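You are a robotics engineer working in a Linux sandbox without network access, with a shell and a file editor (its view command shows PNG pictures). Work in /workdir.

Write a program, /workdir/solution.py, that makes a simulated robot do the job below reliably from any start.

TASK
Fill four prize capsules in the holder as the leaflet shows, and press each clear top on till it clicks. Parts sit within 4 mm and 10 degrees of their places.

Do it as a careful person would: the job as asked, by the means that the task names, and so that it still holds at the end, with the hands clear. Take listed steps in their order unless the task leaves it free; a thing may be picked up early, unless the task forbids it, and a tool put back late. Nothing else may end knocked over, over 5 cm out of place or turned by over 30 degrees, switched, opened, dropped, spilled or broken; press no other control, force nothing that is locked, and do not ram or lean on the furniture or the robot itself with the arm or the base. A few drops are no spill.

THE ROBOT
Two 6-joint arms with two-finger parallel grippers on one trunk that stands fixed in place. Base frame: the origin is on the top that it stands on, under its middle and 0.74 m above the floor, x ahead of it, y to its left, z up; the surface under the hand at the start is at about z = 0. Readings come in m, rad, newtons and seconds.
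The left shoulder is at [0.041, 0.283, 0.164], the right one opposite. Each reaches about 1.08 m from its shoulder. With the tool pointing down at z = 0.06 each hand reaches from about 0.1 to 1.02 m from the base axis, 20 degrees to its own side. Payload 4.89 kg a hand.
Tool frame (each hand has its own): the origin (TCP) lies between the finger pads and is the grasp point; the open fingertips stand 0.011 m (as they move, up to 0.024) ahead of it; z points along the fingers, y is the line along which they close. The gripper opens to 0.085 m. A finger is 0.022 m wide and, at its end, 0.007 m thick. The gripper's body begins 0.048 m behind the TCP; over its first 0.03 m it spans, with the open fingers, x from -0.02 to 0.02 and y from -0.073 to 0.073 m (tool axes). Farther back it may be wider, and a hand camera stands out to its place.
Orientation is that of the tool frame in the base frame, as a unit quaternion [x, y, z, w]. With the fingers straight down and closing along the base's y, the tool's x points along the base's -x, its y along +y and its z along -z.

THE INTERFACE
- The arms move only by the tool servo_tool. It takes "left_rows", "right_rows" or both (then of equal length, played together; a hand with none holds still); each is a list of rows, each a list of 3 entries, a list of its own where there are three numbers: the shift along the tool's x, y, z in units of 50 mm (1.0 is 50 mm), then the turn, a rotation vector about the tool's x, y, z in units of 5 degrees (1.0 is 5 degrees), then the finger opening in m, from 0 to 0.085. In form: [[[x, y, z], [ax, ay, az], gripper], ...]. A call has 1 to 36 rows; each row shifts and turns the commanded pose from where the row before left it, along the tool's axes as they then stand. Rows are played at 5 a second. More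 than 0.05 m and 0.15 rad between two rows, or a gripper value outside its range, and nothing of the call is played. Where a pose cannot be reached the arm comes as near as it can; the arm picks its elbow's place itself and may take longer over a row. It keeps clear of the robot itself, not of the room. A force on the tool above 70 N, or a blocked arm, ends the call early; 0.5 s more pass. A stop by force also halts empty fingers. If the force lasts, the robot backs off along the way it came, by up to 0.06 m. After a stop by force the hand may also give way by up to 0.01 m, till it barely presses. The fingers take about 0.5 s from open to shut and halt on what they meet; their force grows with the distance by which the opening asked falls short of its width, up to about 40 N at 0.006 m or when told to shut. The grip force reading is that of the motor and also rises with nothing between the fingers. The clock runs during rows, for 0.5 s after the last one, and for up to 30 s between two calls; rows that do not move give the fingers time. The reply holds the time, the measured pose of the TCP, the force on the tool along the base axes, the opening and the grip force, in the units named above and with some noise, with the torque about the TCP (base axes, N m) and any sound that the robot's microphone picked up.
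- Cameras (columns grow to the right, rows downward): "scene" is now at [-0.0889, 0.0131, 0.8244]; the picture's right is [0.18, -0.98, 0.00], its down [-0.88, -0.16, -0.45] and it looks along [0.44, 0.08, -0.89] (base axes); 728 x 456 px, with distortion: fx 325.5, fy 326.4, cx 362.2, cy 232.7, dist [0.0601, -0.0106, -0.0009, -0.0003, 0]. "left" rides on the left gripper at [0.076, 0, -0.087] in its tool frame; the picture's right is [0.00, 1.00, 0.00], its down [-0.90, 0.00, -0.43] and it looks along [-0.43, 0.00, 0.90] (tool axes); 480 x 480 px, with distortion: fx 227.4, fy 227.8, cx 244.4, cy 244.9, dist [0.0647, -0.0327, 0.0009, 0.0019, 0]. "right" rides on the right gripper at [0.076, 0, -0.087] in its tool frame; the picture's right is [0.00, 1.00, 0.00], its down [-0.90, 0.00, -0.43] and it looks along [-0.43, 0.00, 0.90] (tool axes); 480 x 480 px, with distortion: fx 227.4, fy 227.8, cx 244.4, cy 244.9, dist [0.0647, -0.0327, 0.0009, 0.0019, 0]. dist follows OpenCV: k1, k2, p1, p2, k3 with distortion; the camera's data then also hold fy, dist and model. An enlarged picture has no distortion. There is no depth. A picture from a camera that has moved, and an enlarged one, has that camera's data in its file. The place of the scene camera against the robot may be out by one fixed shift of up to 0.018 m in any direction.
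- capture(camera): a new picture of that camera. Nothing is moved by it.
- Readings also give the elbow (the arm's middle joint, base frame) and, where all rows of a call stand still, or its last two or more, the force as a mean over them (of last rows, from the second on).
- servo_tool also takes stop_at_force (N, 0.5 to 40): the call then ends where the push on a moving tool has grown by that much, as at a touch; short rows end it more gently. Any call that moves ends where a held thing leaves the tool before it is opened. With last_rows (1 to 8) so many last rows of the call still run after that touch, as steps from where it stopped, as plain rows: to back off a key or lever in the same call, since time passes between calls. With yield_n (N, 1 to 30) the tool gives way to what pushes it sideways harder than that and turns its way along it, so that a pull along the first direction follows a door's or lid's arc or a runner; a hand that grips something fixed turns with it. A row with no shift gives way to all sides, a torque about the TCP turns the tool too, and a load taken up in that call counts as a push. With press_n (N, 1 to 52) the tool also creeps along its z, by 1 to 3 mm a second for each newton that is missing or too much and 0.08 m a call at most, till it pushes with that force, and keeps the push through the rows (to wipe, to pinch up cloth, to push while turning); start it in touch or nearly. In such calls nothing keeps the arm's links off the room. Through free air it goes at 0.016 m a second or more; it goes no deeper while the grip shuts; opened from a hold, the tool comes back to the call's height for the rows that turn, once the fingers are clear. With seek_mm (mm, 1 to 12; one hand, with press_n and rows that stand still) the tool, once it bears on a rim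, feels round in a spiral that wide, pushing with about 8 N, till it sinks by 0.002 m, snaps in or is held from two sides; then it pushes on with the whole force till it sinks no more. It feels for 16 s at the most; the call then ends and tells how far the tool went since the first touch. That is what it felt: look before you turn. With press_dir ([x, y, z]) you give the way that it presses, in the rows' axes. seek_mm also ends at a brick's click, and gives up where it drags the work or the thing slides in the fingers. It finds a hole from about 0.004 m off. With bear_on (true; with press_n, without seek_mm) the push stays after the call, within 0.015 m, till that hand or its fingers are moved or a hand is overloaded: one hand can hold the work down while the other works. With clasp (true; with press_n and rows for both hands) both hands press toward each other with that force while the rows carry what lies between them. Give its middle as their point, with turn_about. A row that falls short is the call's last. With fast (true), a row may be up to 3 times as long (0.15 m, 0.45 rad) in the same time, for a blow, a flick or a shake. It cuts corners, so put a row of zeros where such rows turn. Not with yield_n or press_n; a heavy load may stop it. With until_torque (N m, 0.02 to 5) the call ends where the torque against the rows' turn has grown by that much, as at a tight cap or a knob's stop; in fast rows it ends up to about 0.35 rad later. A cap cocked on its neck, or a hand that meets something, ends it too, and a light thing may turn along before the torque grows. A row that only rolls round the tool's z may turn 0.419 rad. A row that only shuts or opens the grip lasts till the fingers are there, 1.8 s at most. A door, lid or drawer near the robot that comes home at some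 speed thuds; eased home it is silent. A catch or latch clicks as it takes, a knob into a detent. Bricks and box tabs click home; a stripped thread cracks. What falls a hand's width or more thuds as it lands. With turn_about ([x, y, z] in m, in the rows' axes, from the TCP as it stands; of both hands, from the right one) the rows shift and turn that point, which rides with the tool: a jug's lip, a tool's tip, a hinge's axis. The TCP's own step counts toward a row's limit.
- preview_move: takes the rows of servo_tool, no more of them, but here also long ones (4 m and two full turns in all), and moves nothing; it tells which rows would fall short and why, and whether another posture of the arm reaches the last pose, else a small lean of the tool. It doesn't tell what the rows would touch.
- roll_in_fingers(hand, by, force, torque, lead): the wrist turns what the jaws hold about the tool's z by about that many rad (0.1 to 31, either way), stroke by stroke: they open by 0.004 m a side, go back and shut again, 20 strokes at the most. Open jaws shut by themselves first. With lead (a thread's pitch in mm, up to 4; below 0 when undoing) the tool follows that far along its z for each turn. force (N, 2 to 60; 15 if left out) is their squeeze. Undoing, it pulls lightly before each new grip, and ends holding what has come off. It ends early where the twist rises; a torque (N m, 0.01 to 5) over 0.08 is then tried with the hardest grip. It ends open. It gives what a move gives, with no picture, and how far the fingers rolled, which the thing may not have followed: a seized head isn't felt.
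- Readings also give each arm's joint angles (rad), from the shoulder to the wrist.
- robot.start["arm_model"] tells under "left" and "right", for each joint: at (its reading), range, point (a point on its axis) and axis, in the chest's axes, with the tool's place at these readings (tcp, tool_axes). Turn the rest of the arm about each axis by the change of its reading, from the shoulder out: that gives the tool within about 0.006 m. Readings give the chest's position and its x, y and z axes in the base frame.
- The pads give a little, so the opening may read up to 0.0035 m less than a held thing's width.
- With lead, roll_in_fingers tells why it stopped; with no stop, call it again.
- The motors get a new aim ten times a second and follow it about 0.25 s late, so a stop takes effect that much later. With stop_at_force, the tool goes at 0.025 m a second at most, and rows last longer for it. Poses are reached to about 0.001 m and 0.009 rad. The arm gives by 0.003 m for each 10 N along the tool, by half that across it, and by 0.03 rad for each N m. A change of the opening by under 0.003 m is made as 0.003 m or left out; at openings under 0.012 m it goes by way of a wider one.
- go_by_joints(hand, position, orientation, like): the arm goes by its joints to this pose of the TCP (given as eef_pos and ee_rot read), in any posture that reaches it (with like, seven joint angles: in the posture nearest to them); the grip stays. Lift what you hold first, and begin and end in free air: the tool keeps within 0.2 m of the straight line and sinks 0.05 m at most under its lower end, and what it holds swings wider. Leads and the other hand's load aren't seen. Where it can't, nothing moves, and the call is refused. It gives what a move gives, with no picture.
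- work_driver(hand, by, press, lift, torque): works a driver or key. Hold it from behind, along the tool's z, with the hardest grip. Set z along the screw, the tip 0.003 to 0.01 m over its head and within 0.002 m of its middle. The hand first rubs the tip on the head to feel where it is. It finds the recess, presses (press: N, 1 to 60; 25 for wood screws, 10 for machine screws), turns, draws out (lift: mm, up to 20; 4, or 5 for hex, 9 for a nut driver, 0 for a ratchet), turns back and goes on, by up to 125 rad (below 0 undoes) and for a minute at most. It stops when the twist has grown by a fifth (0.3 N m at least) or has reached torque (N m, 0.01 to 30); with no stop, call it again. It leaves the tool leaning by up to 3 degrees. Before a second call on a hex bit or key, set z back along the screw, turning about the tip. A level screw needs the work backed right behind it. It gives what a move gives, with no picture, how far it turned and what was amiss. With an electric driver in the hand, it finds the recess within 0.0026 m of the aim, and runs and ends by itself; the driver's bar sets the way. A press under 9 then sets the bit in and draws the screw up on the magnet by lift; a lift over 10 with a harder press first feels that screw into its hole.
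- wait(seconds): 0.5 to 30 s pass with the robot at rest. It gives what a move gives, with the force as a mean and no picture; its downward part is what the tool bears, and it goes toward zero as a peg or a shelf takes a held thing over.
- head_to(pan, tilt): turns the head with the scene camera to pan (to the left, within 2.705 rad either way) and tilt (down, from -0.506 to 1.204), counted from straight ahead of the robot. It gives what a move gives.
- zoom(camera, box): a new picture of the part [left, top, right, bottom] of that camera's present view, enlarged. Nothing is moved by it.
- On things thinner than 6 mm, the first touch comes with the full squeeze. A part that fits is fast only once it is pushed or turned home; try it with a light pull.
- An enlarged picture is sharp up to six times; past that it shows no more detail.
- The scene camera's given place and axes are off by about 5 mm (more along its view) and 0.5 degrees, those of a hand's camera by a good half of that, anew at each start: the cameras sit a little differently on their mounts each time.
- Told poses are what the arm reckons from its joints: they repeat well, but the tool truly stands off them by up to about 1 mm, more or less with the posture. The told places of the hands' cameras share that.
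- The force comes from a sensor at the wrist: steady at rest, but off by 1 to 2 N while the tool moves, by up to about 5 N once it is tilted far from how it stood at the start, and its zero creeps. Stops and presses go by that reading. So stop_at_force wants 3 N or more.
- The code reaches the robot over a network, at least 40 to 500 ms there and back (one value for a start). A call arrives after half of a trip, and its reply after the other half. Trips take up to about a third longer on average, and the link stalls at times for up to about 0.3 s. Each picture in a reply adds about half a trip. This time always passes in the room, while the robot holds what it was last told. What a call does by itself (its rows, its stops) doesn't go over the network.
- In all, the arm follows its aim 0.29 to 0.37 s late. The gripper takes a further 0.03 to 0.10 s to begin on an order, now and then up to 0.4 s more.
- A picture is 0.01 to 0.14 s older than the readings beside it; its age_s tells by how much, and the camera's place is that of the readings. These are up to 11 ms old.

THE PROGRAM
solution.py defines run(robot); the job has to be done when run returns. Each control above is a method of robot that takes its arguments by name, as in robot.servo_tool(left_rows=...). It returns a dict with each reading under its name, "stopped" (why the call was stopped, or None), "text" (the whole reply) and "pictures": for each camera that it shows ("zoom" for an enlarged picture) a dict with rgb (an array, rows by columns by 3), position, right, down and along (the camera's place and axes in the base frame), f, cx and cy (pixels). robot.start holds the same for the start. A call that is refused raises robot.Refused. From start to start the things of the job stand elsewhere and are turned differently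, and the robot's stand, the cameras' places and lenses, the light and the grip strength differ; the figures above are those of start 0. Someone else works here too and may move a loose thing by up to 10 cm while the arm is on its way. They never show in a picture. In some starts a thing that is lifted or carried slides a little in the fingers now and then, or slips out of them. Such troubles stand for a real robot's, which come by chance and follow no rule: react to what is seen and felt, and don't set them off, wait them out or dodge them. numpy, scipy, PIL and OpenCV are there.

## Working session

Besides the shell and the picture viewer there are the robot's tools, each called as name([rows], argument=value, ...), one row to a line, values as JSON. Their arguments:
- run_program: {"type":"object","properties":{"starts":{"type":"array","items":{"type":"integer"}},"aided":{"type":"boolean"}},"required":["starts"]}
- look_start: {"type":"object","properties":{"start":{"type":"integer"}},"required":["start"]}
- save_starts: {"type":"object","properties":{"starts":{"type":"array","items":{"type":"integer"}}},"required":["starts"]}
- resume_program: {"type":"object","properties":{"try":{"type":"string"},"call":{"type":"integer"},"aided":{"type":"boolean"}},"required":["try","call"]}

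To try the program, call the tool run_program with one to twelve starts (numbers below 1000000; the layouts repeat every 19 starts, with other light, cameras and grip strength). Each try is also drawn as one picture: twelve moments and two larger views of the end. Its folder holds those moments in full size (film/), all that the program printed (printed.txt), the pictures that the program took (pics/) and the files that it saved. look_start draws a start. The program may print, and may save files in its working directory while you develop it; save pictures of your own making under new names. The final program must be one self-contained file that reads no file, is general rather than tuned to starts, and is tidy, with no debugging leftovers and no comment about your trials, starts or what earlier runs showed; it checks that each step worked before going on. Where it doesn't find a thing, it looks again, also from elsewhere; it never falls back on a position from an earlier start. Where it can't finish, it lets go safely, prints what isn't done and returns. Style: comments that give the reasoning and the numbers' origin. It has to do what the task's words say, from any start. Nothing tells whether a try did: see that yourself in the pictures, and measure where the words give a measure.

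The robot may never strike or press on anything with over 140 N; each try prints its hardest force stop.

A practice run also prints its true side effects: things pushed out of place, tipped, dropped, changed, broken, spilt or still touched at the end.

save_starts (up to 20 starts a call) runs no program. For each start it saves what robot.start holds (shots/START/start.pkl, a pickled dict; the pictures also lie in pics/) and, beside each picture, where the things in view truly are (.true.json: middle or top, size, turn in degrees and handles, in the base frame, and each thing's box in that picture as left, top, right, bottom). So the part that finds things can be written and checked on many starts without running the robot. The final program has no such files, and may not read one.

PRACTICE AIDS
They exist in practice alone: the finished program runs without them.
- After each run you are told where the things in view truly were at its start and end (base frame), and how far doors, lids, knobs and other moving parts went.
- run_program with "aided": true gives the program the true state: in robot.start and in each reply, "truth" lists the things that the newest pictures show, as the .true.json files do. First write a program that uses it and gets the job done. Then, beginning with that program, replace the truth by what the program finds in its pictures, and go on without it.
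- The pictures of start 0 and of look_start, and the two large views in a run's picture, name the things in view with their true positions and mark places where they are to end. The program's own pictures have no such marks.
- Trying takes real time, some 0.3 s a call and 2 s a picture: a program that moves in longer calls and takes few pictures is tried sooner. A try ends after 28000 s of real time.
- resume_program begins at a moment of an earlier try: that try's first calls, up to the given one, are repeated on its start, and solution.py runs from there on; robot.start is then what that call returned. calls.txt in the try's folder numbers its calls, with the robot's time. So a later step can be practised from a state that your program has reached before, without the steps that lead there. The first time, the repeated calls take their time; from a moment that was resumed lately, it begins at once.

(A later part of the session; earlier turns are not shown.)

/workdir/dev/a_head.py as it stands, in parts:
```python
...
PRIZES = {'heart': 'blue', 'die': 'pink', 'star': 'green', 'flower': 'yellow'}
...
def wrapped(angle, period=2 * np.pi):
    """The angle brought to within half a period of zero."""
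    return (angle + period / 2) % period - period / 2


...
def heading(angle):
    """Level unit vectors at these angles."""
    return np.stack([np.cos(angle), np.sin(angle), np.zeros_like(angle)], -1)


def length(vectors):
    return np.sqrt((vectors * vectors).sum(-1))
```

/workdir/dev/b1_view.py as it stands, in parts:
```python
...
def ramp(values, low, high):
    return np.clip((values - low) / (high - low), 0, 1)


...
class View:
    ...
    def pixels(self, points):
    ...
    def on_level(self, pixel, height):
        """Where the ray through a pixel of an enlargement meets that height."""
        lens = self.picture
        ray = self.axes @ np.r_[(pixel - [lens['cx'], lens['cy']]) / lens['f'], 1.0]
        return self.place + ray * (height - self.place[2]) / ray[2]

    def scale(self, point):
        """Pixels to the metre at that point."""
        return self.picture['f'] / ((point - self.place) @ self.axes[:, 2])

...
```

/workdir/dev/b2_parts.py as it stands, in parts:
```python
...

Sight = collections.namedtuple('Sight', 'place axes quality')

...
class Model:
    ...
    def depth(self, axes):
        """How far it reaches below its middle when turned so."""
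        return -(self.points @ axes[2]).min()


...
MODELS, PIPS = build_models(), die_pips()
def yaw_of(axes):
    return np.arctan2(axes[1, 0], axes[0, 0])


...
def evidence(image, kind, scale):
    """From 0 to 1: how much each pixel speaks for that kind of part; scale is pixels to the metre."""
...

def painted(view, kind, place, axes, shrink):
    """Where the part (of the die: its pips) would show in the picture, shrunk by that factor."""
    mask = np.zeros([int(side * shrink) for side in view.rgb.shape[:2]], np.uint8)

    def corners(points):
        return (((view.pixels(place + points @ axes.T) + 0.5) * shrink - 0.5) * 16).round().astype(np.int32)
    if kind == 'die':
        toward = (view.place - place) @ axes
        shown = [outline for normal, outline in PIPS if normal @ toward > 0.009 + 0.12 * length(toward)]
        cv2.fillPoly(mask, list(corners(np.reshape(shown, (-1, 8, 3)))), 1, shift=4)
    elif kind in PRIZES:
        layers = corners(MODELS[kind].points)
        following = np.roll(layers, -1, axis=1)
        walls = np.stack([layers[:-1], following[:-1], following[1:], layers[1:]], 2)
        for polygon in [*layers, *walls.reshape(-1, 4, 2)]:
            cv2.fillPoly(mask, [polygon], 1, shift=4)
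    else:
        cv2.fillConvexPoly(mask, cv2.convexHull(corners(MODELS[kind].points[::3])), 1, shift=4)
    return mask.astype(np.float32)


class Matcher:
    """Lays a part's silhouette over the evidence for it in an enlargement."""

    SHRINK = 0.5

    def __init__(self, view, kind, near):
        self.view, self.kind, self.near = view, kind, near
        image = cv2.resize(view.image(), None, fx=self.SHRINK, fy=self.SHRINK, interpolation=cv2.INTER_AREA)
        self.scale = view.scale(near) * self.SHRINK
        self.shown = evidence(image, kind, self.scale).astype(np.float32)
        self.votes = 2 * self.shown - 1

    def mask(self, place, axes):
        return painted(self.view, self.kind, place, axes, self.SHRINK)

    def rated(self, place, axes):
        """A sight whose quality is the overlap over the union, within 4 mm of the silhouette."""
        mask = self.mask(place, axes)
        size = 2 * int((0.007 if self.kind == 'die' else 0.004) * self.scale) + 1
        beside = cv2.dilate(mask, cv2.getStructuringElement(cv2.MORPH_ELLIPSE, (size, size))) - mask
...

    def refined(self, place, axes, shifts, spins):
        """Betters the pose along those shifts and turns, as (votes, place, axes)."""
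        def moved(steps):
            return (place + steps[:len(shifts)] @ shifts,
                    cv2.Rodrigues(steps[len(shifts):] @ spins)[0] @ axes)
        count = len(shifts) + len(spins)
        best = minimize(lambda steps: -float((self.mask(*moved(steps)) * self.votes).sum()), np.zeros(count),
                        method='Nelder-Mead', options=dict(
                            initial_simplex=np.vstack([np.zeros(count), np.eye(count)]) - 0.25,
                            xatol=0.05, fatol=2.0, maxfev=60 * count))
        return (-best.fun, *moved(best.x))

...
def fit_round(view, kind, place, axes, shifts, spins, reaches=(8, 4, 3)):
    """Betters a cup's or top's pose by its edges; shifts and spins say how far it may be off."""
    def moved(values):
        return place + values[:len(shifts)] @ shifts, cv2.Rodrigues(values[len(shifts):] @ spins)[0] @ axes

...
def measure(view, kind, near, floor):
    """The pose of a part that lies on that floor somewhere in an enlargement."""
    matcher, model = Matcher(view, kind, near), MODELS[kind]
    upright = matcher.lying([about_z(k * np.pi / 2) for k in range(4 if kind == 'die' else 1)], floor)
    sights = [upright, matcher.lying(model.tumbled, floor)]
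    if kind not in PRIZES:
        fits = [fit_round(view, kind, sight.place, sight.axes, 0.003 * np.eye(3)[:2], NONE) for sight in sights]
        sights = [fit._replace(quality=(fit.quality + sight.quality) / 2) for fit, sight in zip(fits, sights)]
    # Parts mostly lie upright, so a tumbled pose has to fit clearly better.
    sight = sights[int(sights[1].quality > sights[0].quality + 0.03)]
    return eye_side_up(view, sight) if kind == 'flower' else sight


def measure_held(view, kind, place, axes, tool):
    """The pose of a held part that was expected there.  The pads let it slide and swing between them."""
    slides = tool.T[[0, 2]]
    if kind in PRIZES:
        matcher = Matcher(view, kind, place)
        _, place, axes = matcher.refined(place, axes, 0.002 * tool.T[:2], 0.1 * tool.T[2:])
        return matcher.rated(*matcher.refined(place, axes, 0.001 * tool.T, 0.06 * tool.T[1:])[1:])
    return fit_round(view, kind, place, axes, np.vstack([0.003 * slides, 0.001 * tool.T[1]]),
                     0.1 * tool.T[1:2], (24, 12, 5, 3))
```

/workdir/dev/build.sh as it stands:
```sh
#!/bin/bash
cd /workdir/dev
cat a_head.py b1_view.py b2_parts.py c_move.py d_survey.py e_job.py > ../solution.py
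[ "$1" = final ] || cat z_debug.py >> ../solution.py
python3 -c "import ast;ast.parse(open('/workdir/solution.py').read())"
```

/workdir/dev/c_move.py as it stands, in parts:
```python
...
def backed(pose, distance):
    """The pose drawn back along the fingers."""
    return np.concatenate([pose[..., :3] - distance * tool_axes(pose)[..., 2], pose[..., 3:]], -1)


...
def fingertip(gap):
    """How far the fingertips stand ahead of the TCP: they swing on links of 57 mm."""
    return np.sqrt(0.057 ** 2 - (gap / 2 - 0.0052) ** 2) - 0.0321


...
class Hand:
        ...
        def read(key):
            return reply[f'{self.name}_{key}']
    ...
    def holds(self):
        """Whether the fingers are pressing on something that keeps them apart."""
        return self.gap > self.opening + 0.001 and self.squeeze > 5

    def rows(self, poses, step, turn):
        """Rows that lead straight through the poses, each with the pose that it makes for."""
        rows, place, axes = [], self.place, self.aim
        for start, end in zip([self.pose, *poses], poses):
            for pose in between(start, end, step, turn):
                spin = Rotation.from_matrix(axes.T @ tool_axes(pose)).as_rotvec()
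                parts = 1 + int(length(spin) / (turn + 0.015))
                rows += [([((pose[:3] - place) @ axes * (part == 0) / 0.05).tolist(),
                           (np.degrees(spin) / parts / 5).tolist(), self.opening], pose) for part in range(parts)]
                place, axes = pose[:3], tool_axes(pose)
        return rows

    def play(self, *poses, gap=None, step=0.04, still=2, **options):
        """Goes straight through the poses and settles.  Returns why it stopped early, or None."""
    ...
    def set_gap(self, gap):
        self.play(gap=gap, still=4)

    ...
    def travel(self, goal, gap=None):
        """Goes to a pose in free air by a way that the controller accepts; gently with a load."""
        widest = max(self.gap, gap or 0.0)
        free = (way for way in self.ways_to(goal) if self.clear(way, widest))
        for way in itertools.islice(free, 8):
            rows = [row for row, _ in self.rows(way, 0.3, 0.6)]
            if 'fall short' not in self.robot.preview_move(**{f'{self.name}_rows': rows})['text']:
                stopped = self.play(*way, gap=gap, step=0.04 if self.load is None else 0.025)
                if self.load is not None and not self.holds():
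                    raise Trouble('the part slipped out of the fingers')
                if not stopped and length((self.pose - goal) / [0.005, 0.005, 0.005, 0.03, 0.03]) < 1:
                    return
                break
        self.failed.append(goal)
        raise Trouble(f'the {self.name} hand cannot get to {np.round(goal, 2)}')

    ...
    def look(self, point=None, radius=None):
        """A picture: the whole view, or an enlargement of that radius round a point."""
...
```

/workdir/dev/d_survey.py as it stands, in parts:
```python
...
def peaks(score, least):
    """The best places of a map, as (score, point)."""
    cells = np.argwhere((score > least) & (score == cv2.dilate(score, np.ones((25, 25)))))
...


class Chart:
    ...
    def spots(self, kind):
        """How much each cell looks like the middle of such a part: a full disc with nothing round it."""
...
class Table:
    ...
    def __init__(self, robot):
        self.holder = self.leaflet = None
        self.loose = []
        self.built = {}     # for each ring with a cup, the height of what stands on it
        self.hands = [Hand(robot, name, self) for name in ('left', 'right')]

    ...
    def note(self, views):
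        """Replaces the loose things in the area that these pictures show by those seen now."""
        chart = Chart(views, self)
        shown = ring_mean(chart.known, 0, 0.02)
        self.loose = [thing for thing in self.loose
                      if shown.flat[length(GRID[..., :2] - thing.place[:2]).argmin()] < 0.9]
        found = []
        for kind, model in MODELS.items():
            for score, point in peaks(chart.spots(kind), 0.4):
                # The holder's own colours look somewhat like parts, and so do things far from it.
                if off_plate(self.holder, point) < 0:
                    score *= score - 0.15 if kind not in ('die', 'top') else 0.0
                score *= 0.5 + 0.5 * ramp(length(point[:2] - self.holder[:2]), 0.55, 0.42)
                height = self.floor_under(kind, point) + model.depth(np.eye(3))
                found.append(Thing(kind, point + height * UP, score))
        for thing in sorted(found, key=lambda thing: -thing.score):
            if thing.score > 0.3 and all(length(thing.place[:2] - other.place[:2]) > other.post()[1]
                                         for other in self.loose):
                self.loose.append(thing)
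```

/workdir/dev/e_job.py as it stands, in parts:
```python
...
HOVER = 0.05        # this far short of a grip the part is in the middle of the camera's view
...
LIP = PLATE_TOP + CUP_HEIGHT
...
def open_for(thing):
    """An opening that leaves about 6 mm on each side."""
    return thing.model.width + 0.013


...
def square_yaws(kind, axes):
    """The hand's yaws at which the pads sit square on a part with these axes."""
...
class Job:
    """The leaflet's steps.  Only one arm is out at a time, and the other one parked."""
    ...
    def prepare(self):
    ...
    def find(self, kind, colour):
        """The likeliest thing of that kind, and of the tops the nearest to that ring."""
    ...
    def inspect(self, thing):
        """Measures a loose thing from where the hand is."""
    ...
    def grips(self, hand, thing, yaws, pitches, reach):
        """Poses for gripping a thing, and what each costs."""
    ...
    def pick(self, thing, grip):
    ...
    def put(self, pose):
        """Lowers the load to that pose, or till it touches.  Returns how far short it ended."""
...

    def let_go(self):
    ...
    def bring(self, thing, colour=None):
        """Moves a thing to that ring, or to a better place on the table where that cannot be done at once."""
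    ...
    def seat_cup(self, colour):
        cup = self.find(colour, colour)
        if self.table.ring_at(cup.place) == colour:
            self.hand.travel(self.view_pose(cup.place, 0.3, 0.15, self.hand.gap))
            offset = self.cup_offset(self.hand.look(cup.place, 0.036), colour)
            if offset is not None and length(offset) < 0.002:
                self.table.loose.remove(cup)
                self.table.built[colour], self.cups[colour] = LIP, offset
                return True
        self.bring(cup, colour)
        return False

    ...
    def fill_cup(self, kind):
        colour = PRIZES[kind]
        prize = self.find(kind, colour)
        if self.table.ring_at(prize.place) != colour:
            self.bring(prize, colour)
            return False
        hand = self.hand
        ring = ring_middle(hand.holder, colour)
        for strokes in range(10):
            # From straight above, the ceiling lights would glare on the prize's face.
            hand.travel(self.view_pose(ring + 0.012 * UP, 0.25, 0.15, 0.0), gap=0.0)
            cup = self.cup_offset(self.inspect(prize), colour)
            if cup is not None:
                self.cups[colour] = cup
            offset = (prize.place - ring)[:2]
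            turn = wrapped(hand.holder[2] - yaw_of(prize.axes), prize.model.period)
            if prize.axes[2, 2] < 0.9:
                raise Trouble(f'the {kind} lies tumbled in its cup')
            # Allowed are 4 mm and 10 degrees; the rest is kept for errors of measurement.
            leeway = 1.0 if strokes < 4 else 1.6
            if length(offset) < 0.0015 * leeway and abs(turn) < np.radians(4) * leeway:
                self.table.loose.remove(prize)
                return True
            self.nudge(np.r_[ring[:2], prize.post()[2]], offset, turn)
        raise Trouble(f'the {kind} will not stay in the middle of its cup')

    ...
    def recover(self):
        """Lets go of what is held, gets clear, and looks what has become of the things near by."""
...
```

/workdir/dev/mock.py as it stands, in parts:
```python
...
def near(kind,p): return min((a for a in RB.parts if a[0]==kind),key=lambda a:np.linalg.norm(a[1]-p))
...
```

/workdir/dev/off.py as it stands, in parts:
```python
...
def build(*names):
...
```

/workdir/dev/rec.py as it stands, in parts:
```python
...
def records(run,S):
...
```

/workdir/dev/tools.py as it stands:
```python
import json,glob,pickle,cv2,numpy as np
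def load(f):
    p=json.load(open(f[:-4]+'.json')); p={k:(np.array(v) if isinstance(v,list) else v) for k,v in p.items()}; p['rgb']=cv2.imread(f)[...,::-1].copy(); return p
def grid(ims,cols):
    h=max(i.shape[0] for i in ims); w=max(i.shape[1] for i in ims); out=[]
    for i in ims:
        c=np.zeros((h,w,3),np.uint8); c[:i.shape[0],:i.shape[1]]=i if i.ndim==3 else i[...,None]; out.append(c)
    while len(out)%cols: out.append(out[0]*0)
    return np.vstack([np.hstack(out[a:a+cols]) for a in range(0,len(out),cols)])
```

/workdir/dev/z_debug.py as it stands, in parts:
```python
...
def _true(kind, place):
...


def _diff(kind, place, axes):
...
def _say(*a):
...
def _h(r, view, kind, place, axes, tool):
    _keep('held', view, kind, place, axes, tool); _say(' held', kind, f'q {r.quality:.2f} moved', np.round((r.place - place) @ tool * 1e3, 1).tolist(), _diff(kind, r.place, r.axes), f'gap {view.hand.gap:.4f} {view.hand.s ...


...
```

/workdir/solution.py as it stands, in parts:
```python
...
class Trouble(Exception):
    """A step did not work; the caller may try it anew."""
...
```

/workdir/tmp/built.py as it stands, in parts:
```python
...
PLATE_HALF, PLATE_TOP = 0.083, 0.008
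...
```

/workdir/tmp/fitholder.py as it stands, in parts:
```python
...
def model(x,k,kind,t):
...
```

View /workdir/tmp/a.png

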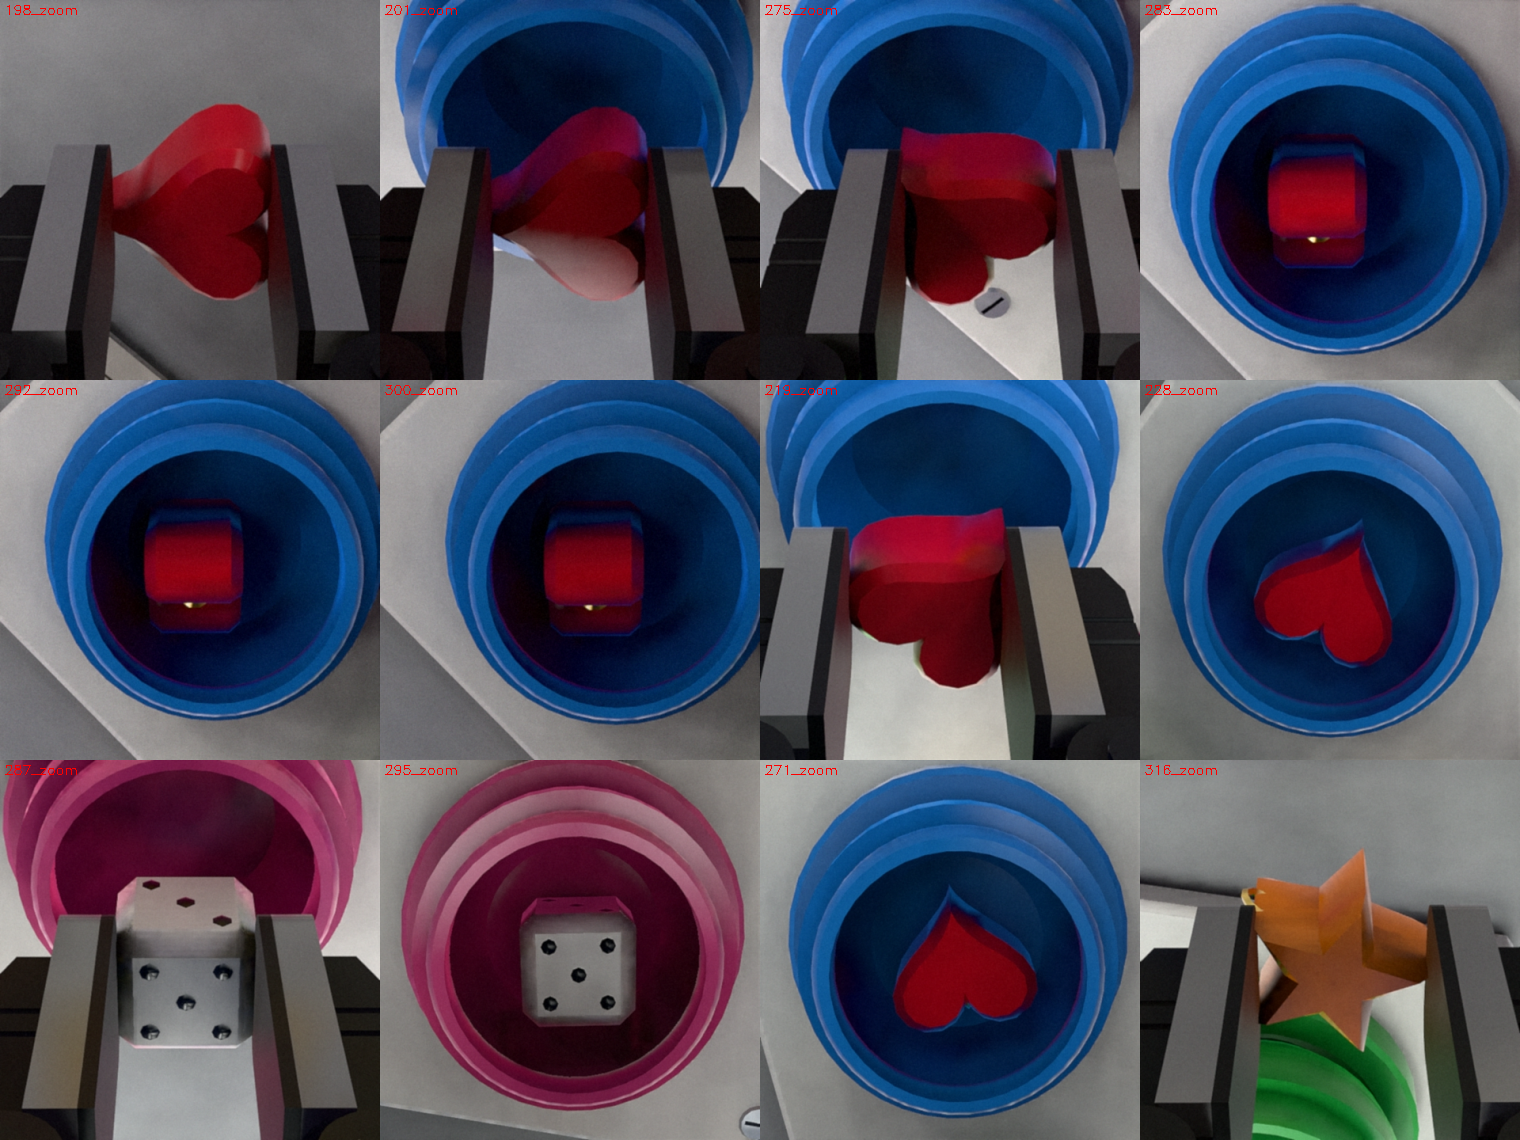

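```bash
cd /workdir; python3 - <<'E'
p='dev/b2_parts.py'; s=open(p).read()
a=s.index('def painted('); b=s.index('    def refined(')
s=s[:a]+'''def painted(view, kind, place, axes, shrink):
    """Where the part (of the die: its pips) would show in the picture, shrunk by that factor.

    The value is how surely it shows there: a prize's walls take on the colour of a cup near by.
    """
    mask = np.zeros([int(side * shrink) for side in view.rgb.shape[:2]], np.float32)

    def corners(points):
        return (((view.pixels(place + points @ axes.T) + 0.5) * shrink - 0.5) * 16).round().astype(np.int32)
    if kind == 'die':
        toward = (view.place - place) @ axes
        for normal, outline in PIPS:
            if normal @ toward > 0.009 + 0.12 * length(toward):
                cv2.fillPoly(mask, [corners(outline)], 1.0 if normal @ axes[2] > 0.6 else 0.3, shift=4)
    elif kind in PRIZES:
        layers = MODELS[kind].points
        following = np.roll(layers, -1, axis=1)
        walls = np.stack([layers[:-1], following[:-1], following[1:], layers[1:]], 2).reshape(-1, 4, 3)
        normals = np.cross(walls[:, 2] - walls[:, 0], walls[:, 3] - walls[:, 1])
        rises = np.r_[-axes[2, 2], axes[2, 2], normals @ axes[2] / length(normals)]
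        polygons = [*corners(layers[[0, -1]]), *corners(walls)]
        for index in np.argsort(rises):
            cv2.fillPoly(mask, [polygons[index]], 0.15 + 0.85 * ramp(rises[index], 0.3, 0.8), shift=4)
    else:
        cv2.fillConvexPoly(mask, cv2.convexHull(corners(MODELS[kind].points[::3])), 1.0, shift=4)
    return mask


class Matcher:
    """Lays a part's silhouette over the evidence for it in an enlargement.

    Evidence within the silhouette votes for a pose, and evidence that is lacking there against it.
    """

    SHRINK = 0.5

    def __init__(self, view, kind, near):
        self.view, self.kind, self.near = view, kind, near
        image = cv2.resize(view.image(), None, fx=self.SHRINK, fy=self.SHRINK, interpolation=cv2.INTER_AREA)
        self.scale = view.scale(near) * self.SHRINK
        self.shown = evidence(image, kind, self.scale).astype(np.float32)

    def mask(self, place, axes):
        return painted(self.view, self.kind, place, axes, self.SHRINK)

    def votes(self, place, axes):
        mask = self.mask(place, axes)
        return float(((mask + (mask > 0)) * self.shown).sum() - mask.sum())

    def rated(self, place, axes):
        """A sight whose quality is the overlap over the union, within 4 mm of the silhouette."""
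        mask = self.mask(place, axes)
        size = 2 * int((0.007 if self.kind == 'die' else 0.004) * self.scale) + 1
        around = cv2.dilate(mask, cv2.getStructuringElement(cv2.MORPH_ELLIPSE, (size, size))) > 0
        union = self.shown[around].sum() + (mask * (1 - self.shown)).sum()
        return Sight(place, axes, self.shown[mask > 0].sum() / (union + 1))

    def slid(self, axes, floor):
        """The best place on that floor for the part turned so, as (votes, place, axes)."""
        place = np.r_[self.near[:2], floor + MODELS[self.kind].depth(axes)]
        mask = self.mask(place, axes)
        left, top, width, height = cv2.boundingRect((mask > 0).astype(np.uint8))
        if not width:
            return -np.inf, place, axes
        mask = mask[top:top + height, left:left + width]
        _, votes, _, corner = cv2.minMaxLoc(cv2.matchTemplate(self.shown, mask + (mask > 0), cv2.TM_CCORR))
        pixel = self.view.pixels(place) + (np.array(corner) - [left, top]) / self.SHRINK
        return votes - mask.sum(), self.view.on_level(pixel, place[2]), axes

'''+s[b:]
s=s.replace("""minimize(lambda steps: -float((self.mask(*moved(steps)) * self.votes).sum()), np.zeros(count),""","""minimize(lambda steps: -self.votes(*moved(steps)), np.zeros(count),""")
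open(p,'w').write(s)
E
cat > tmp/r1.py <<'E'
# replay prize fits of runs: r1.py tag maxcount runs...
import sys; sys.path.insert(0,'/workdir/dev')
from off import *; import rec
S=build('a_head.py','b1_view.py','b2_parts.py')
def diff(kind,r,truth):
    name='cup' if kind in S.RINGS else 'dice' if kind=='die' else kind
    c=[a for a in truth if name in a['name']]
    if not c: return 'no truth'
    t=min(c,key=lambda a:np.linalg.norm(np.array(a['centre'])-r.place)); c=np.array(t['centre']); c[2]=np.mean(t['foot_top_z']); y=np.radians(t['yaw']+90)
    if kind in('star','flower') and t['tilt']<20: c=c-0.0011*S.heading(np.array(y))
    return f"err {np.round((r.place-c)*1e3,1).tolist()} yaw {np.degrees(S.wrapped(S.yaw_of(r.axes)-y,S.MODELS[kind].period or 1e-9)):.0f} tilt {np.degrees(np.arccos(np.clip(r.axes[2,2],-1,1))):.0f}/{t['tilt']}"
for run in sys.argv[3:]:
    k=0
    for tag,n,view,args,truth in rec.records(run,S):
        if tag=='cup' or args[0] not in S.PRIZES: continue
        t=tag if tag=='held' or args[2]<0.005 else 'in'
        if t!=sys.argv[1]: continue
        t0=time.time(); r=(S.measure if tag=='lie' else S.measure_held)(view(),*args)
        print(n,t,args[0],f'q {r.quality:.2f}',diff(args[0],r,truth),f'{time.time()-t0:.1f}s'); k+=1
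        if k>=int(sys.argv[2]): break
E
python3 tmp/r1.py held 10 runs/019_start{0,8,23}; python3 tmp/r1.py in 8 runs/019_start{8,23};  python3 tmp/r1.py lie 12 runs/019_start23
```

```text
153 held heart q 0.91 err [-7.8, -1.0, 11.7] yaw 6 tilt 19/0 0.2s
156 held heart q 0.83 err [0.9, -0.3, 0.3] yaw 7 tilt 0/0 0.1s
175 held heart q 0.65 err [0.6, 0.1, 0.2] yaw -2 tilt 2/0 0.1s
178 held heart q 0.84 err [1.2, 1.3, 0.2] yaw -8 tilt 3/0 0.1s
196 held heart q 0.68 err [2.1, 1.3, 0.7] yaw -5 tilt 1/0 0.1s
199 held heart q 0.86 err [1.7, 1.3, 0.1] yaw -3 tilt 2/0 0.1s
215 held heart q 0.89 err [1.8, 0.3, 0.4] yaw -3 tilt 0/0 0.1s
218 held heart q 0.84 err [1.3, 1.7, 0.3] yaw -7 tilt 3/0 0.1s
237 held heart q 0.73 err [0.3, 0.4, 1.2] yaw 1 tilt 0/0 0.1s
240 held heart q 0.84 err [1.1, -0.1, 0.9] yaw 4 tilt 3/0 0.1s
169 held heart q 0.87 err [-1.9, -1.3, 0.4] yaw 1 tilt 1/0 0.1s
172 held heart q 0.78 err [1.9, -1.6, 0.8] yaw 15 tilt 1/1 0.1s
191 held heart q 0.84 err [-0.4, 1.3, 1.0] yaw -12 tilt 6/0 0.1s
194 held heart q 0.85 err [-1.6, -1.1, 1.3] yaw 1 tilt 0/0 0.1s
215 held heart q 0.87 err [-0.8, -1.1, 0.1] yaw 1 tilt 2/0 0.1s
218 held heart q 0.84 err [-1.0, -1.3, 0.7] yaw 3 tilt 2/0 0.1s
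237 held heart q 0.88 err [-2.2, -0.5, 1.4] yaw 1 tilt 2/0 0.1s
240 held heart q 0.84 err [-0.7, -1.2, -0.0] yaw 2 tilt 1/0 0.1s
186 held heart q 0.88 err [-1.4, 0.1, 0.4] yaw -3 tilt 1/0 0.1s
189 held heart q 0.89 err [-2.6, -0.9, 0.3] yaw -1 tilt 1/0 0.1s
249 held die q 0.86 err [-1.9, -0.7, -0.5] yaw 0 tilt 1/0 0.1s
252 held die q 0.68 err [-0.9, -1.3, 0.2] yaw -1 tilt 2/0 0.1s
279 held star q 0.87 err [-0.0, -0.8, -0.0] yaw -0 tilt 1/0 0.1s
309 held star q 0.85 err [-1.1, 0.4, -0.7] yaw -18 tilt 90/90 0.1s
326 held star q 0.88 err [-1.1, -0.7, -1.1] yaw -24 tilt 87/90 0.1s
342 held star q 0.90 err [-1.1, -0.7, 0.1] yaw -1 tilt 0/0 0.1s
358 held star q 0.86 err [-2.2, 0.6, 0.5] yaw -1 tilt 1/0 0.1s
374 held star q 0.86 err [-1.4, 0.8, -0.0] yaw 0 tilt 1/0 0.1s
248 in heart q 0.62 err [-1.7, -1.3, 0.1] yaw -96 tilt 90/90 0.3s
256 in heart q 0.62 err [-1.9, -1.2, 0.1] yaw -87 tilt 90/90 0.3s
264 in heart q 0.65 err [-2.3, -1.0, 0.1] yaw -89 tilt 90/90 0.3s
272 in heart q 0.62 err [-2.0, -1.4, 0.1] yaw -92 tilt 90/90 0.4s
280 in heart q 0.63 err [-2.4, -1.2, 0.1] yaw -94 tilt 90/90 0.4s
288 in heart q 0.62 err [-2.1, -1.3, 0.1] yaw -92 tilt 90/90 0.4s
296 in heart q 0.63 err [-1.8, -0.9, 0.1] yaw -94 tilt 90/90 0.4s
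304 in heart q 0.63 err [-2.4, -1.8, 0.1] yaw -90 tilt 90/90 0.3s
197 in heart q 0.91 err [-1.8, -0.3, -0.0] yaw -1 tilt 0/0 0.3s
207 in heart q 0.92 err [-1.2, -0.2, -0.0] yaw 1 tilt 0/0 0.3s
217 in heart q 0.92 err [-2.2, -1.0, -0.0] yaw 1 tilt 0/0 0.3s
227 in heart q 0.91 err [-2.2, -0.7, -0.0] yaw -0 tilt 0/0 0.4s
237 in heart q 0.92 err [-1.5, -0.0, -0.0] yaw -0 tilt 0/0 0.3s
260 in die q 0.87 err [-0.4, -1.0, -0.0] yaw -0 tilt 0/0 0.3s
270 in die q 0.87 err [-0.8, -1.4, -0.0] yaw 0 tilt 0/0 0.3s
180 lie heart q 0.97 err [-1.5, 0.0, 0.0] yaw -1 tilt 0/0 0.3s
240 lie die q 0.88 err [-1.7, -0.6, 0.0] yaw 0 tilt 0/0 0.3s
243 lie die q 0.92 err [-1.6, -0.8, 0.0] yaw 0 tilt 0/0 0.3s
273 lie star q 0.89 err [-0.3, -0.2, 0.0] yaw 1 tilt 0/0 0.1s
294 lie star q 0.96 err [-1.6, 0.7, -1.3] yaw -19 tilt 90/90 0.1s
297 lie star q 0.97 err [-1.4, 0.8, -1.3] yaw 18 tilt 90/90 0.1s
300 lie star q 0.91 err [-0.8, 2.2, -3.5] yaw -35 tilt 0/90 0.1s
303 lie star q 0.97 err [-1.5, 0.8, -1.3] yaw 17 tilt 90/90 0.1s
320 lie star q 0.92 err [-0.9, 1.3, -3.5] yaw -1 tilt 0/90 0.1s
336 lie star q 0.98 err [-1.2, 0.1, 0.0] yaw -0 tilt 0/0 0.1s
352 lie star q 0.97 err [-1.3, 0.5, 0.0] yaw 0 tilt 0/0 0.1s
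368 lie star q 0.97 err [-0.6, 0.4, 0.0] yaw 1 tilt 0/0 0.1s
```

```bash
cd /workdir; python3 - <<'E'
p='dev/b2_parts.py'; s=open(p).read()
s=s.replace('''def painted(view, kind, place, axes, shrink):
    """Where the part (of the die: its pips) would show in the picture, shrunk by that factor.

    The value is how surely it shows there: a prize's walls take on the colour of a cup near by.
    """''','''def painted(view, kind, place, axes, shrink, walls):
    """How surely the part (of the die: its pips) would show in each pixel of the shrunk picture.

    That is 1 for what faces up, and the value of walls for the rest.
    """''')
s=s.replace("1.0 if normal @ axes[2] > 0.6 else 0.3, shift=4)","1.0 if normal @ axes[2] > 0.6 else walls, shift=4)")
s=s.replace("""        walls = np.stack([layers[:-1], following[:-1], following[1:], layers[1:]], 2).reshape(-1, 4, 3)
        normals = np.cross(walls[:, 2] - walls[:, 0], walls[:, 3] - walls[:, 1])""","""        facets = np.stack([layers[:-1], following[:-1], following[1:], layers[1:]], 2).reshape(-1, 4, 3)
        normals = np.cross(facets[:, 2] - facets[:, 0], facets[:, 3] - facets[:, 1])""")
s=s.replace("*corners(walls)]","*corners(facets)]")
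s=s.replace("0.15 + 0.85 * ramp(rises[index], 0.3, 0.8), shift=4)","np.interp(rises[index], (0.3, 0.8), (walls, 1.0)), shift=4)")
s=s.replace('''lacking there against it.
    """''','''lacking there against it.
    In or over a cup a prize's walls take on the cup's colour, so their lack counts for little.
    """''')
s=s.replace("""    def __init__(self, view, kind, near):
        self.view, self.kind, self.near = view, kind, near
""","""    def __init__(self, view, kind, near, by_cup):
        self.view, self.kind, self.near, self.walls = view, kind, near, 0.15 if by_cup else 1.0
""")
s=s.replace("place, axes, self.SHRINK)","place, axes, self.SHRINK, self.walls)")
s=s.replace("Matcher(view, kind, near), MODELS[kind]","Matcher(view, kind, near, floor > PLATE_TOP), MODELS[kind]")
s=s.replace('''    def refined(self, place, axes, shifts, spins):
        """Betters the pose along those shifts and turns, as (votes, place, axes)."""''','''    def refined(self, place, axes, shifts, spins, doubt=0.0):
        """Betters the pose along those shifts and turns, as (votes, place, axes).

        Each of them must win that many votes to be made in full.
        """''')
s=s.replace("""minimize(lambda steps: -self.votes(*moved(steps)), np.zeros(count),""","""minimize(lambda steps: doubt * abs(steps).sum() - self.votes(*moved(steps)), np.zeros(count),""")
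a=s.index("        matcher = Matcher(view, kind, place)"); b=s.index("    return fit_round(view, kind, place, axes, np.vstack")
s=s[:a]+"""        matcher = Matcher(view, kind, place, True)
        fit = matcher.refined(place, axes, 0.002 * tool.T, 0.12 * tool.T[1:], DOUBT * matcher.mask(place, axes).sum())
        return matcher.rated(*fit[1:])
"""+s[b:]
s=s.replace("Sight = collections","DOUBT = 0.04\nSight = collections")
open(p,'w').write(s)
E
for d in 0.03 0.06 0.1; do sed -i "s/^DOUBT = .*/DOUBT = $d/" dev/b2_parts.py; echo D $d; python3 tmp/r1.py held 10 runs/019_start{0,8,23} | cut -d' ' -f1,3-13 | paste - - ; done; python3 tmp/r1.py lie 10 runs/019_start23
```

```text
D 0.03
153 heart q 0.87 err [0.4, 0.1, -0.3] yaw -2 tilt 1/0	156 heart q 0.82 err [0.4, -0.1, 0.5] yaw 2 tilt 0/0
175 heart q 0.65 err [0.3, -0.0, -0.3] yaw -0 tilt 0/0	178 heart q 0.83 err [0.7, -0.1, 0.2] yaw 1 tilt 2/0
196 heart q 0.68 err [1.0, 0.6, 0.2] yaw -1 tilt 1/0	199 heart q 0.86 err [1.3, 0.5, 0.3] yaw 1 tilt 1/0
215 heart q 0.87 err [0.6, 0.1, -0.3] yaw -0 tilt 0/0	218 heart q 0.84 err [1.4, 1.6, 0.2] yaw -4 tilt 2/0
237 heart q 0.73 err [0.0, 0.4, 0.6] yaw 0 tilt 0/0	240 heart q 0.84 err [1.2, 0.4, 0.6] yaw 1 tilt 1/0
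169 heart q 0.87 err [-1.6, -1.3, 0.2] yaw 0 tilt 0/0	172 heart q 0.75 err [1.4, 0.5, 1.4] yaw 2 tilt 1/1
191 heart q 0.81 err [-0.9, -1.3, -0.5] yaw -1 tilt 0/0	194 heart q 0.85 err [-1.3, -1.1, 0.9] yaw -2 tilt 2/0
215 heart q 0.87 err [-1.0, -0.9, 0.1] yaw -1 tilt 0/0	218 heart q 0.83 err [-0.6, -1.0, 0.2] yaw 1 tilt 0/0
237 heart q 0.87 err [-1.3, -1.1, -0.2] yaw -0 tilt 0/0	240 heart q 0.84 err [-0.4, -0.9, -0.2] yaw 1 tilt 0/0
186 heart q 0.88 err [-1.0, 0.0, -0.1] yaw -1 tilt 0/0	189 heart q 0.88 err [-2.3, -1.0, -0.1] yaw 0 tilt 1/0
249 die q 0.80 err [-1.4, -0.2, -1.1] yaw -0 tilt 3/0	252 die q 0.72 err [0.1, -1.3, 1.0] yaw -0 tilt 1/0
279 star q 0.87 err [-0.1, -0.7, -0.1] yaw -1 tilt 0/0	309 star q 0.84 err [-0.8, 0.1, -1.0] yaw -18 tilt 90/90
326 star q 0.88 err [-1.1, 0.3, -1.3] yaw -21 tilt 89/90	342 star q 0.90 err [-1.2, -0.7, 0.1] yaw -1 tilt 0/0
358 star q 0.86 err [-2.2, 0.5, 0.6] yaw 0 tilt 1/0	374 star q 0.86 err [-1.3, 0.6, -0.2] yaw -0 tilt 0/0
D 0.06
153 heart q 0.87 err [0.5, 0.2, -0.4] yaw -2 tilt 0/0	156 heart q 0.82 err [0.1, -0.1, 0.5] yaw 2 tilt 0/0
175 heart q 0.65 err [0.2, -0.1, -0.2] yaw -1 tilt 0/0	178 heart q 0.83 err [0.8, -0.3, 0.6] yaw 1 tilt 2/0
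196 heart q 0.68 err [1.2, 0.5, 0.4] yaw -1 tilt 0/0	199 heart q 0.85 err [1.2, 0.5, 0.1] yaw 1 tilt 1/0
215 heart q 0.87 err [0.5, 0.2, -0.4] yaw -0 tilt 0/0	218 heart q 0.83 err [1.2, 1.2, 0.2] yaw -5 tilt 2/0
237 heart q 0.73 err [-0.1, 0.3, 0.6] yaw 1 tilt 0/0	240 heart q 0.84 err [1.3, 0.2, 0.6] yaw 1 tilt 1/0
169 heart q 0.86 err [-1.3, -1.0, -0.2] yaw 0 tilt 0/0	172 heart q 0.72 err [0.5, 0.7, 1.6] yaw -0 tilt 1/1
191 heart q 0.81 err [-0.9, -1.3, -0.5] yaw -1 tilt 1/0	194 heart q 0.84 err [-1.0, -0.9, 1.0] yaw -3 tilt 0/0
215 heart q 0.87 err [-1.0, -0.9, -0.1] yaw -1 tilt 0/0	218 heart q 0.83 err [-0.6, -1.0, 0.2] yaw 1 tilt 1/0
237 heart q 0.87 err [-1.1, -1.0, -0.3] yaw -0 tilt 0/0	240 heart q 0.84 err [-0.5, -0.7, 0.0] yaw 1 tilt 0/0
186 heart q 0.87 err [-0.9, 0.0, -0.3] yaw -1 tilt 0/0	189 heart q 0.88 err [-2.3, -1.2, -0.1] yaw 0 tilt 0/0
249 die q 0.78 err [-1.4, -0.2, -1.1] yaw 0 tilt 4/0	252 die q 0.72 err [-0.1, -1.3, 0.7] yaw -0 tilt 1/0
279 star q 0.87 err [-0.1, -0.7, -0.1] yaw 0 tilt 0/0	309 star q 0.85 err [-0.8, 0.3, -1.1] yaw -19 tilt 90/90
326 star q 0.88 err [-1.1, 0.2, -1.2] yaw -20 tilt 90/90	342 star q 0.89 err [-0.9, -0.3, -0.2] yaw -1 tilt 0/0
358 star q 0.85 err [-1.9, 0.5, 0.4] yaw -0 tilt 0/0	374 star q 0.86 err [-1.2, 0.6, -0.2] yaw 0 tilt 0/0
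D 0.1
153 heart q 0.86 err [0.7, 0.1, -0.4] yaw -1 tilt 0/0	156 heart q 0.81 err [0.0, -0.2, 0.5] yaw 1 tilt 0/0
175 heart q 0.64 err [0.0, -0.3, -0.2] yaw -1 tilt 0/0	178 heart q 0.83 err [0.8, -0.2, 0.2] yaw 1 tilt 2/0
196 heart q 0.68 err [1.0, 0.6, 0.4] yaw -1 tilt 0/0	199 heart q 0.85 err [1.2, 0.4, 0.0] yaw 1 tilt 1/0
215 heart q 0.87 err [0.3, 0.1, -0.3] yaw -0 tilt 0/0	218 heart q 0.83 err [1.1, 1.1, 0.2] yaw -5 tilt 2/0
237 heart q 0.72 err [-0.1, 0.2, 0.5] yaw -0 tilt 0/0	240 heart q 0.84 err [1.4, 0.3, 0.6] yaw 1 tilt 1/0
169 heart q 0.86 err [-1.2, -1.0, -0.2] yaw 0 tilt 0/0	172 heart q 0.71 err [0.1, 0.8, 1.3] yaw -0 tilt 1/1
191 heart q 0.81 err [-0.7, -1.5, -0.5] yaw -1 tilt 0/0	194 heart q 0.84 err [-0.9, -0.9, 1.0] yaw -3 tilt 0/0
215 heart q 0.86 err [-0.9, -0.7, -0.2] yaw -1 tilt 0/0	218 heart q 0.83 err [-0.8, -1.0, 0.4] yaw 1 tilt 0/0
237 heart q 0.86 err [-0.9, -1.0, -0.3] yaw -2 tilt 0/0	240 heart q 0.84 err [-0.5, -0.8, -0.4] yaw 1 tilt 0/0
186 heart q 0.87 err [-0.9, -0.0, -0.3] yaw -1 tilt 0/0	189 heart q 0.88 err [-2.3, -1.2, -0.1] yaw 0 tilt 0/0
249 die q 0.89 err [-2.0, -0.8, -0.5] yaw 1 tilt 1/0	252 die q 0.72 err [-0.1, -1.3, 0.7] yaw 0 tilt 1/0
279 star q 0.87 err [-0.3, -0.6, -0.1] yaw 0 tilt 0/0	309 star q 0.84 err [-0.7, 0.2, -1.1] yaw -19 tilt 90/90
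326 star q 0.87 err [-0.8, 0.4, -1.3] yaw -20 tilt 90/90	342 star q 0.87 err [-0.5, -0.3, -0.1] yaw -1 tilt 0/0
358 star q 0.84 err [-1.5, 0.3, 0.2] yaw 0 tilt 0/0	374 star q 0.85 err [-0.9, 0.4, -0.3] yaw 0 tilt 0/0
180 lie heart q 0.97 err [-1.4, 0.1, 0.0] yaw -1 tilt 0/0 0.3s
240 lie die q 0.81 err [-1.7, -0.6, 0.0] yaw 0 tilt 0/0 0.3s
243 lie die q 0.88 err [-1.6, -0.8, 0.0] yaw 0 tilt 0/0 0.3s
273 lie star q 0.87 err [-0.6, -0.2, 0.0] yaw 0 tilt 0/0 0.1s
294 lie star q 0.96 err [-1.4, 0.8, -1.3] yaw -18 tilt 90/90 0.1s
297 lie star q 0.97 err [-1.2, 0.8, -1.3] yaw 18 tilt 90/90 0.1s
300 lie star q 0.91 err [-1.4, 1.3, -1.3] yaw -18 tilt 90/90 0.1s
303 lie star q 0.96 err [-1.4, 0.9, -1.3] yaw -19 tilt 90/90 0.1s
320 lie star q 0.92 err [-1.0, 0.3, -1.3] yaw -19 tilt 90/90 0.1s
336 lie star q 0.96 err [-1.3, 0.4, 0.0] yaw 0 tilt 0/0 0.1s
```

```bash
cd /workdir; python3 - <<'E'
p='dev/b2_parts.py'; s=open(p).read()
s=s.replace("DOUBT = 0.1\n","").replace("DOUBT * matcher.mask(place, axes).sum()","0.04 * matcher.mask(place, axes).sum()")
open(p,'w').write(s)
p='dev/c_move.py'; s=open(p).read()
s=s.replace("""                if self.load is not None and not self.holds():
                    raise Trouble('the part slipped out of the fingers')
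                if not stopped and length((self.pose - goal) / [0.005, 0.005, 0.005, 0.03, 0.03]) < 1:
                    return
""","""                if not stopped and not self.at(goal):
                    stopped = self.play(goal, still=4)      # after a long way the arm may lag
                if self.load is not None and not self.holds():
                    raise Trouble('the part slipped out of the fingers')
                if not stopped and self.at(goal):
                    return
""")
s=s.replace('''    def rows(self, poses''','''    def at(self, pose):
        return length((self.pose - pose) / [0.005, 0.005, 0.005, 0.03, 0.03]) < 1

    def rows(self, poses''')
open(p,'w').write(s)
p='dev/d_survey.py'; s=open(p).read()
s=s.replace("""        self.hands = [Hand""","""        self.placed = set()     # the cups and prizes that are in their places
        self.hands = [Hand""")
s=s.replace("""            for score, point in peaks(chart.spots(kind), 0.4):
""","""            for score, point in [] if kind in self.placed else peaks(chart.spots(kind), 0.4):
""")
open(p,'w').write(s)
p='dev/e_job.py'; s=open(p).read()
s=s.replace("""                self.table.built[colour], self.cups[colour] = LIP, offset
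""","""                self.table.built[colour], self.cups[colour] = LIP, offset
                self.table.placed.add(colour)
""")
s=s.replace("""                self.table.loose.remove(prize)
""","""                self.table.loose.remove(prize)
                self.table.placed.add(kind)
""")
open(p,'w').write(s)
E
cat > dev/x_drop.py <<'E'

# ================================================================== drop experiment
def _truth(job, thing, place):
    job.hand.look(place, 0.04)
    return _true(thing.kind, place)


def _run(robot):
    job = Job(robot); job.prepare(); table = job.table
    rng = np.random.default_rng(int(abs(robot.start['left_eef_pos'][0]) * 1e5))
    out = []
    variants = ['A', 'B', 'C', 'D', 'E', 'F']
    for kind in PRIZES:
        moved = False
        for variant in list(rng.permutation(variants)) + ['A', 'B']:
            for attempt in range(4):
                try:
                    thing = job.find(kind, 'blue')
                    if not moved or thing.axes[2, 2] < 0.9:
                        job.bring(thing); moved = True
                        continue
                    hand = job.hand; half = thing.model.depth(np.eye(3))
                    lap = 0.004 if variant == 'E' else 0.008 if variant == 'F' else 0.006
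                    pickn = rng.integers(1000)
                    for k in range(2):
                        ys = square_yaws(kind, thing.axes)
                        g, c = job.grips(hand, thing, ys, [0.0], lap - half)
                        if k == 0:
                            c = c + 0.8 * rng.random(len(c))
                            want = g[c.argmin(), 3]
                            hand.travel(backed(g[c.argmin()], HOVER), gap=open_for(thing)); job.inspect(thing)
                    if thing.axes[2, 2] < 0.9:
                        continue
                    grip = g[abs(g[:, 3] - want).argmin()]
                    angle = np.degrees(wrapped(grip[3] - yaw_of(thing.axes), np.pi))
                    job.pick(thing, grip)
                    drop = LIP + 0.0015 - 0.012      # fingertips over the floor
                    pose = hand.pose.copy(); pose[2] = drop + fingertip(hand.gap)
                    job.put(pose)
                    place = hand.place + hand.axes @ thing.place
                    t0 = _truth(job, thing, place); gap = hand.gap
                    if variant == 'A':
                        hand.set_gap(gap + 0.008)
                    elif variant == 'D':
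                        hand.set_gap(0.06)
                    else:
                        hand.play(gap=gap + (0.0003 if variant == 'C' else 0.0012), still=6)
                        mid = (hand.gap, hand.squeeze)
                        hand.set_gap(hand.opening + 0.004)
                    axes = hand.axes
                    job.let_go(); thing.score = 1.0
                    job.inspect(thing)
                    t1 = _true(kind, thing.place)
                    d = (np.array(t1['centre']) - t0['centre']) @ axes
                    out.append(dict(kind=kind, v=variant, angle=angle, d=d, yaw=wrapped(t1['yaw'] - t0['yaw'], 360), tilt=t1['tilt'], tilt0=t0['tilt'], gap=gap, mid=None if variant in 'AD' else mid, z0=t0['foot_top_z']))
                    _say('DROP', out[-1])
                    _pickle.dump(out, open('drops.pkl', 'wb'))
                    break
                except (Trouble, robot.Refused) as trouble:
                    print(trouble); job.recover()
    print('.' * 3000)
E
dev/build.sh; cat dev/x_drop.py >> solution.py; python3 - <<'E'
s=open('/workdir/dev/z_debug.py').read()
s=s.replace("""_diff(kind, r.place, r.axes), f'gap""","""_diff(kind, r.place, r.axes), '| exp', _diff(kind, place, axes), f'gap""")
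open('/workdir/dev/z_debug.py','w').write(s)
E
dev/build.sh; cat dev/x_drop.py >> solution.py; sed -i "s/print('.' \* 3000)/print(' ' * 3000)/" solution.py dev/x_drop.py
```

```text
(no output)
```

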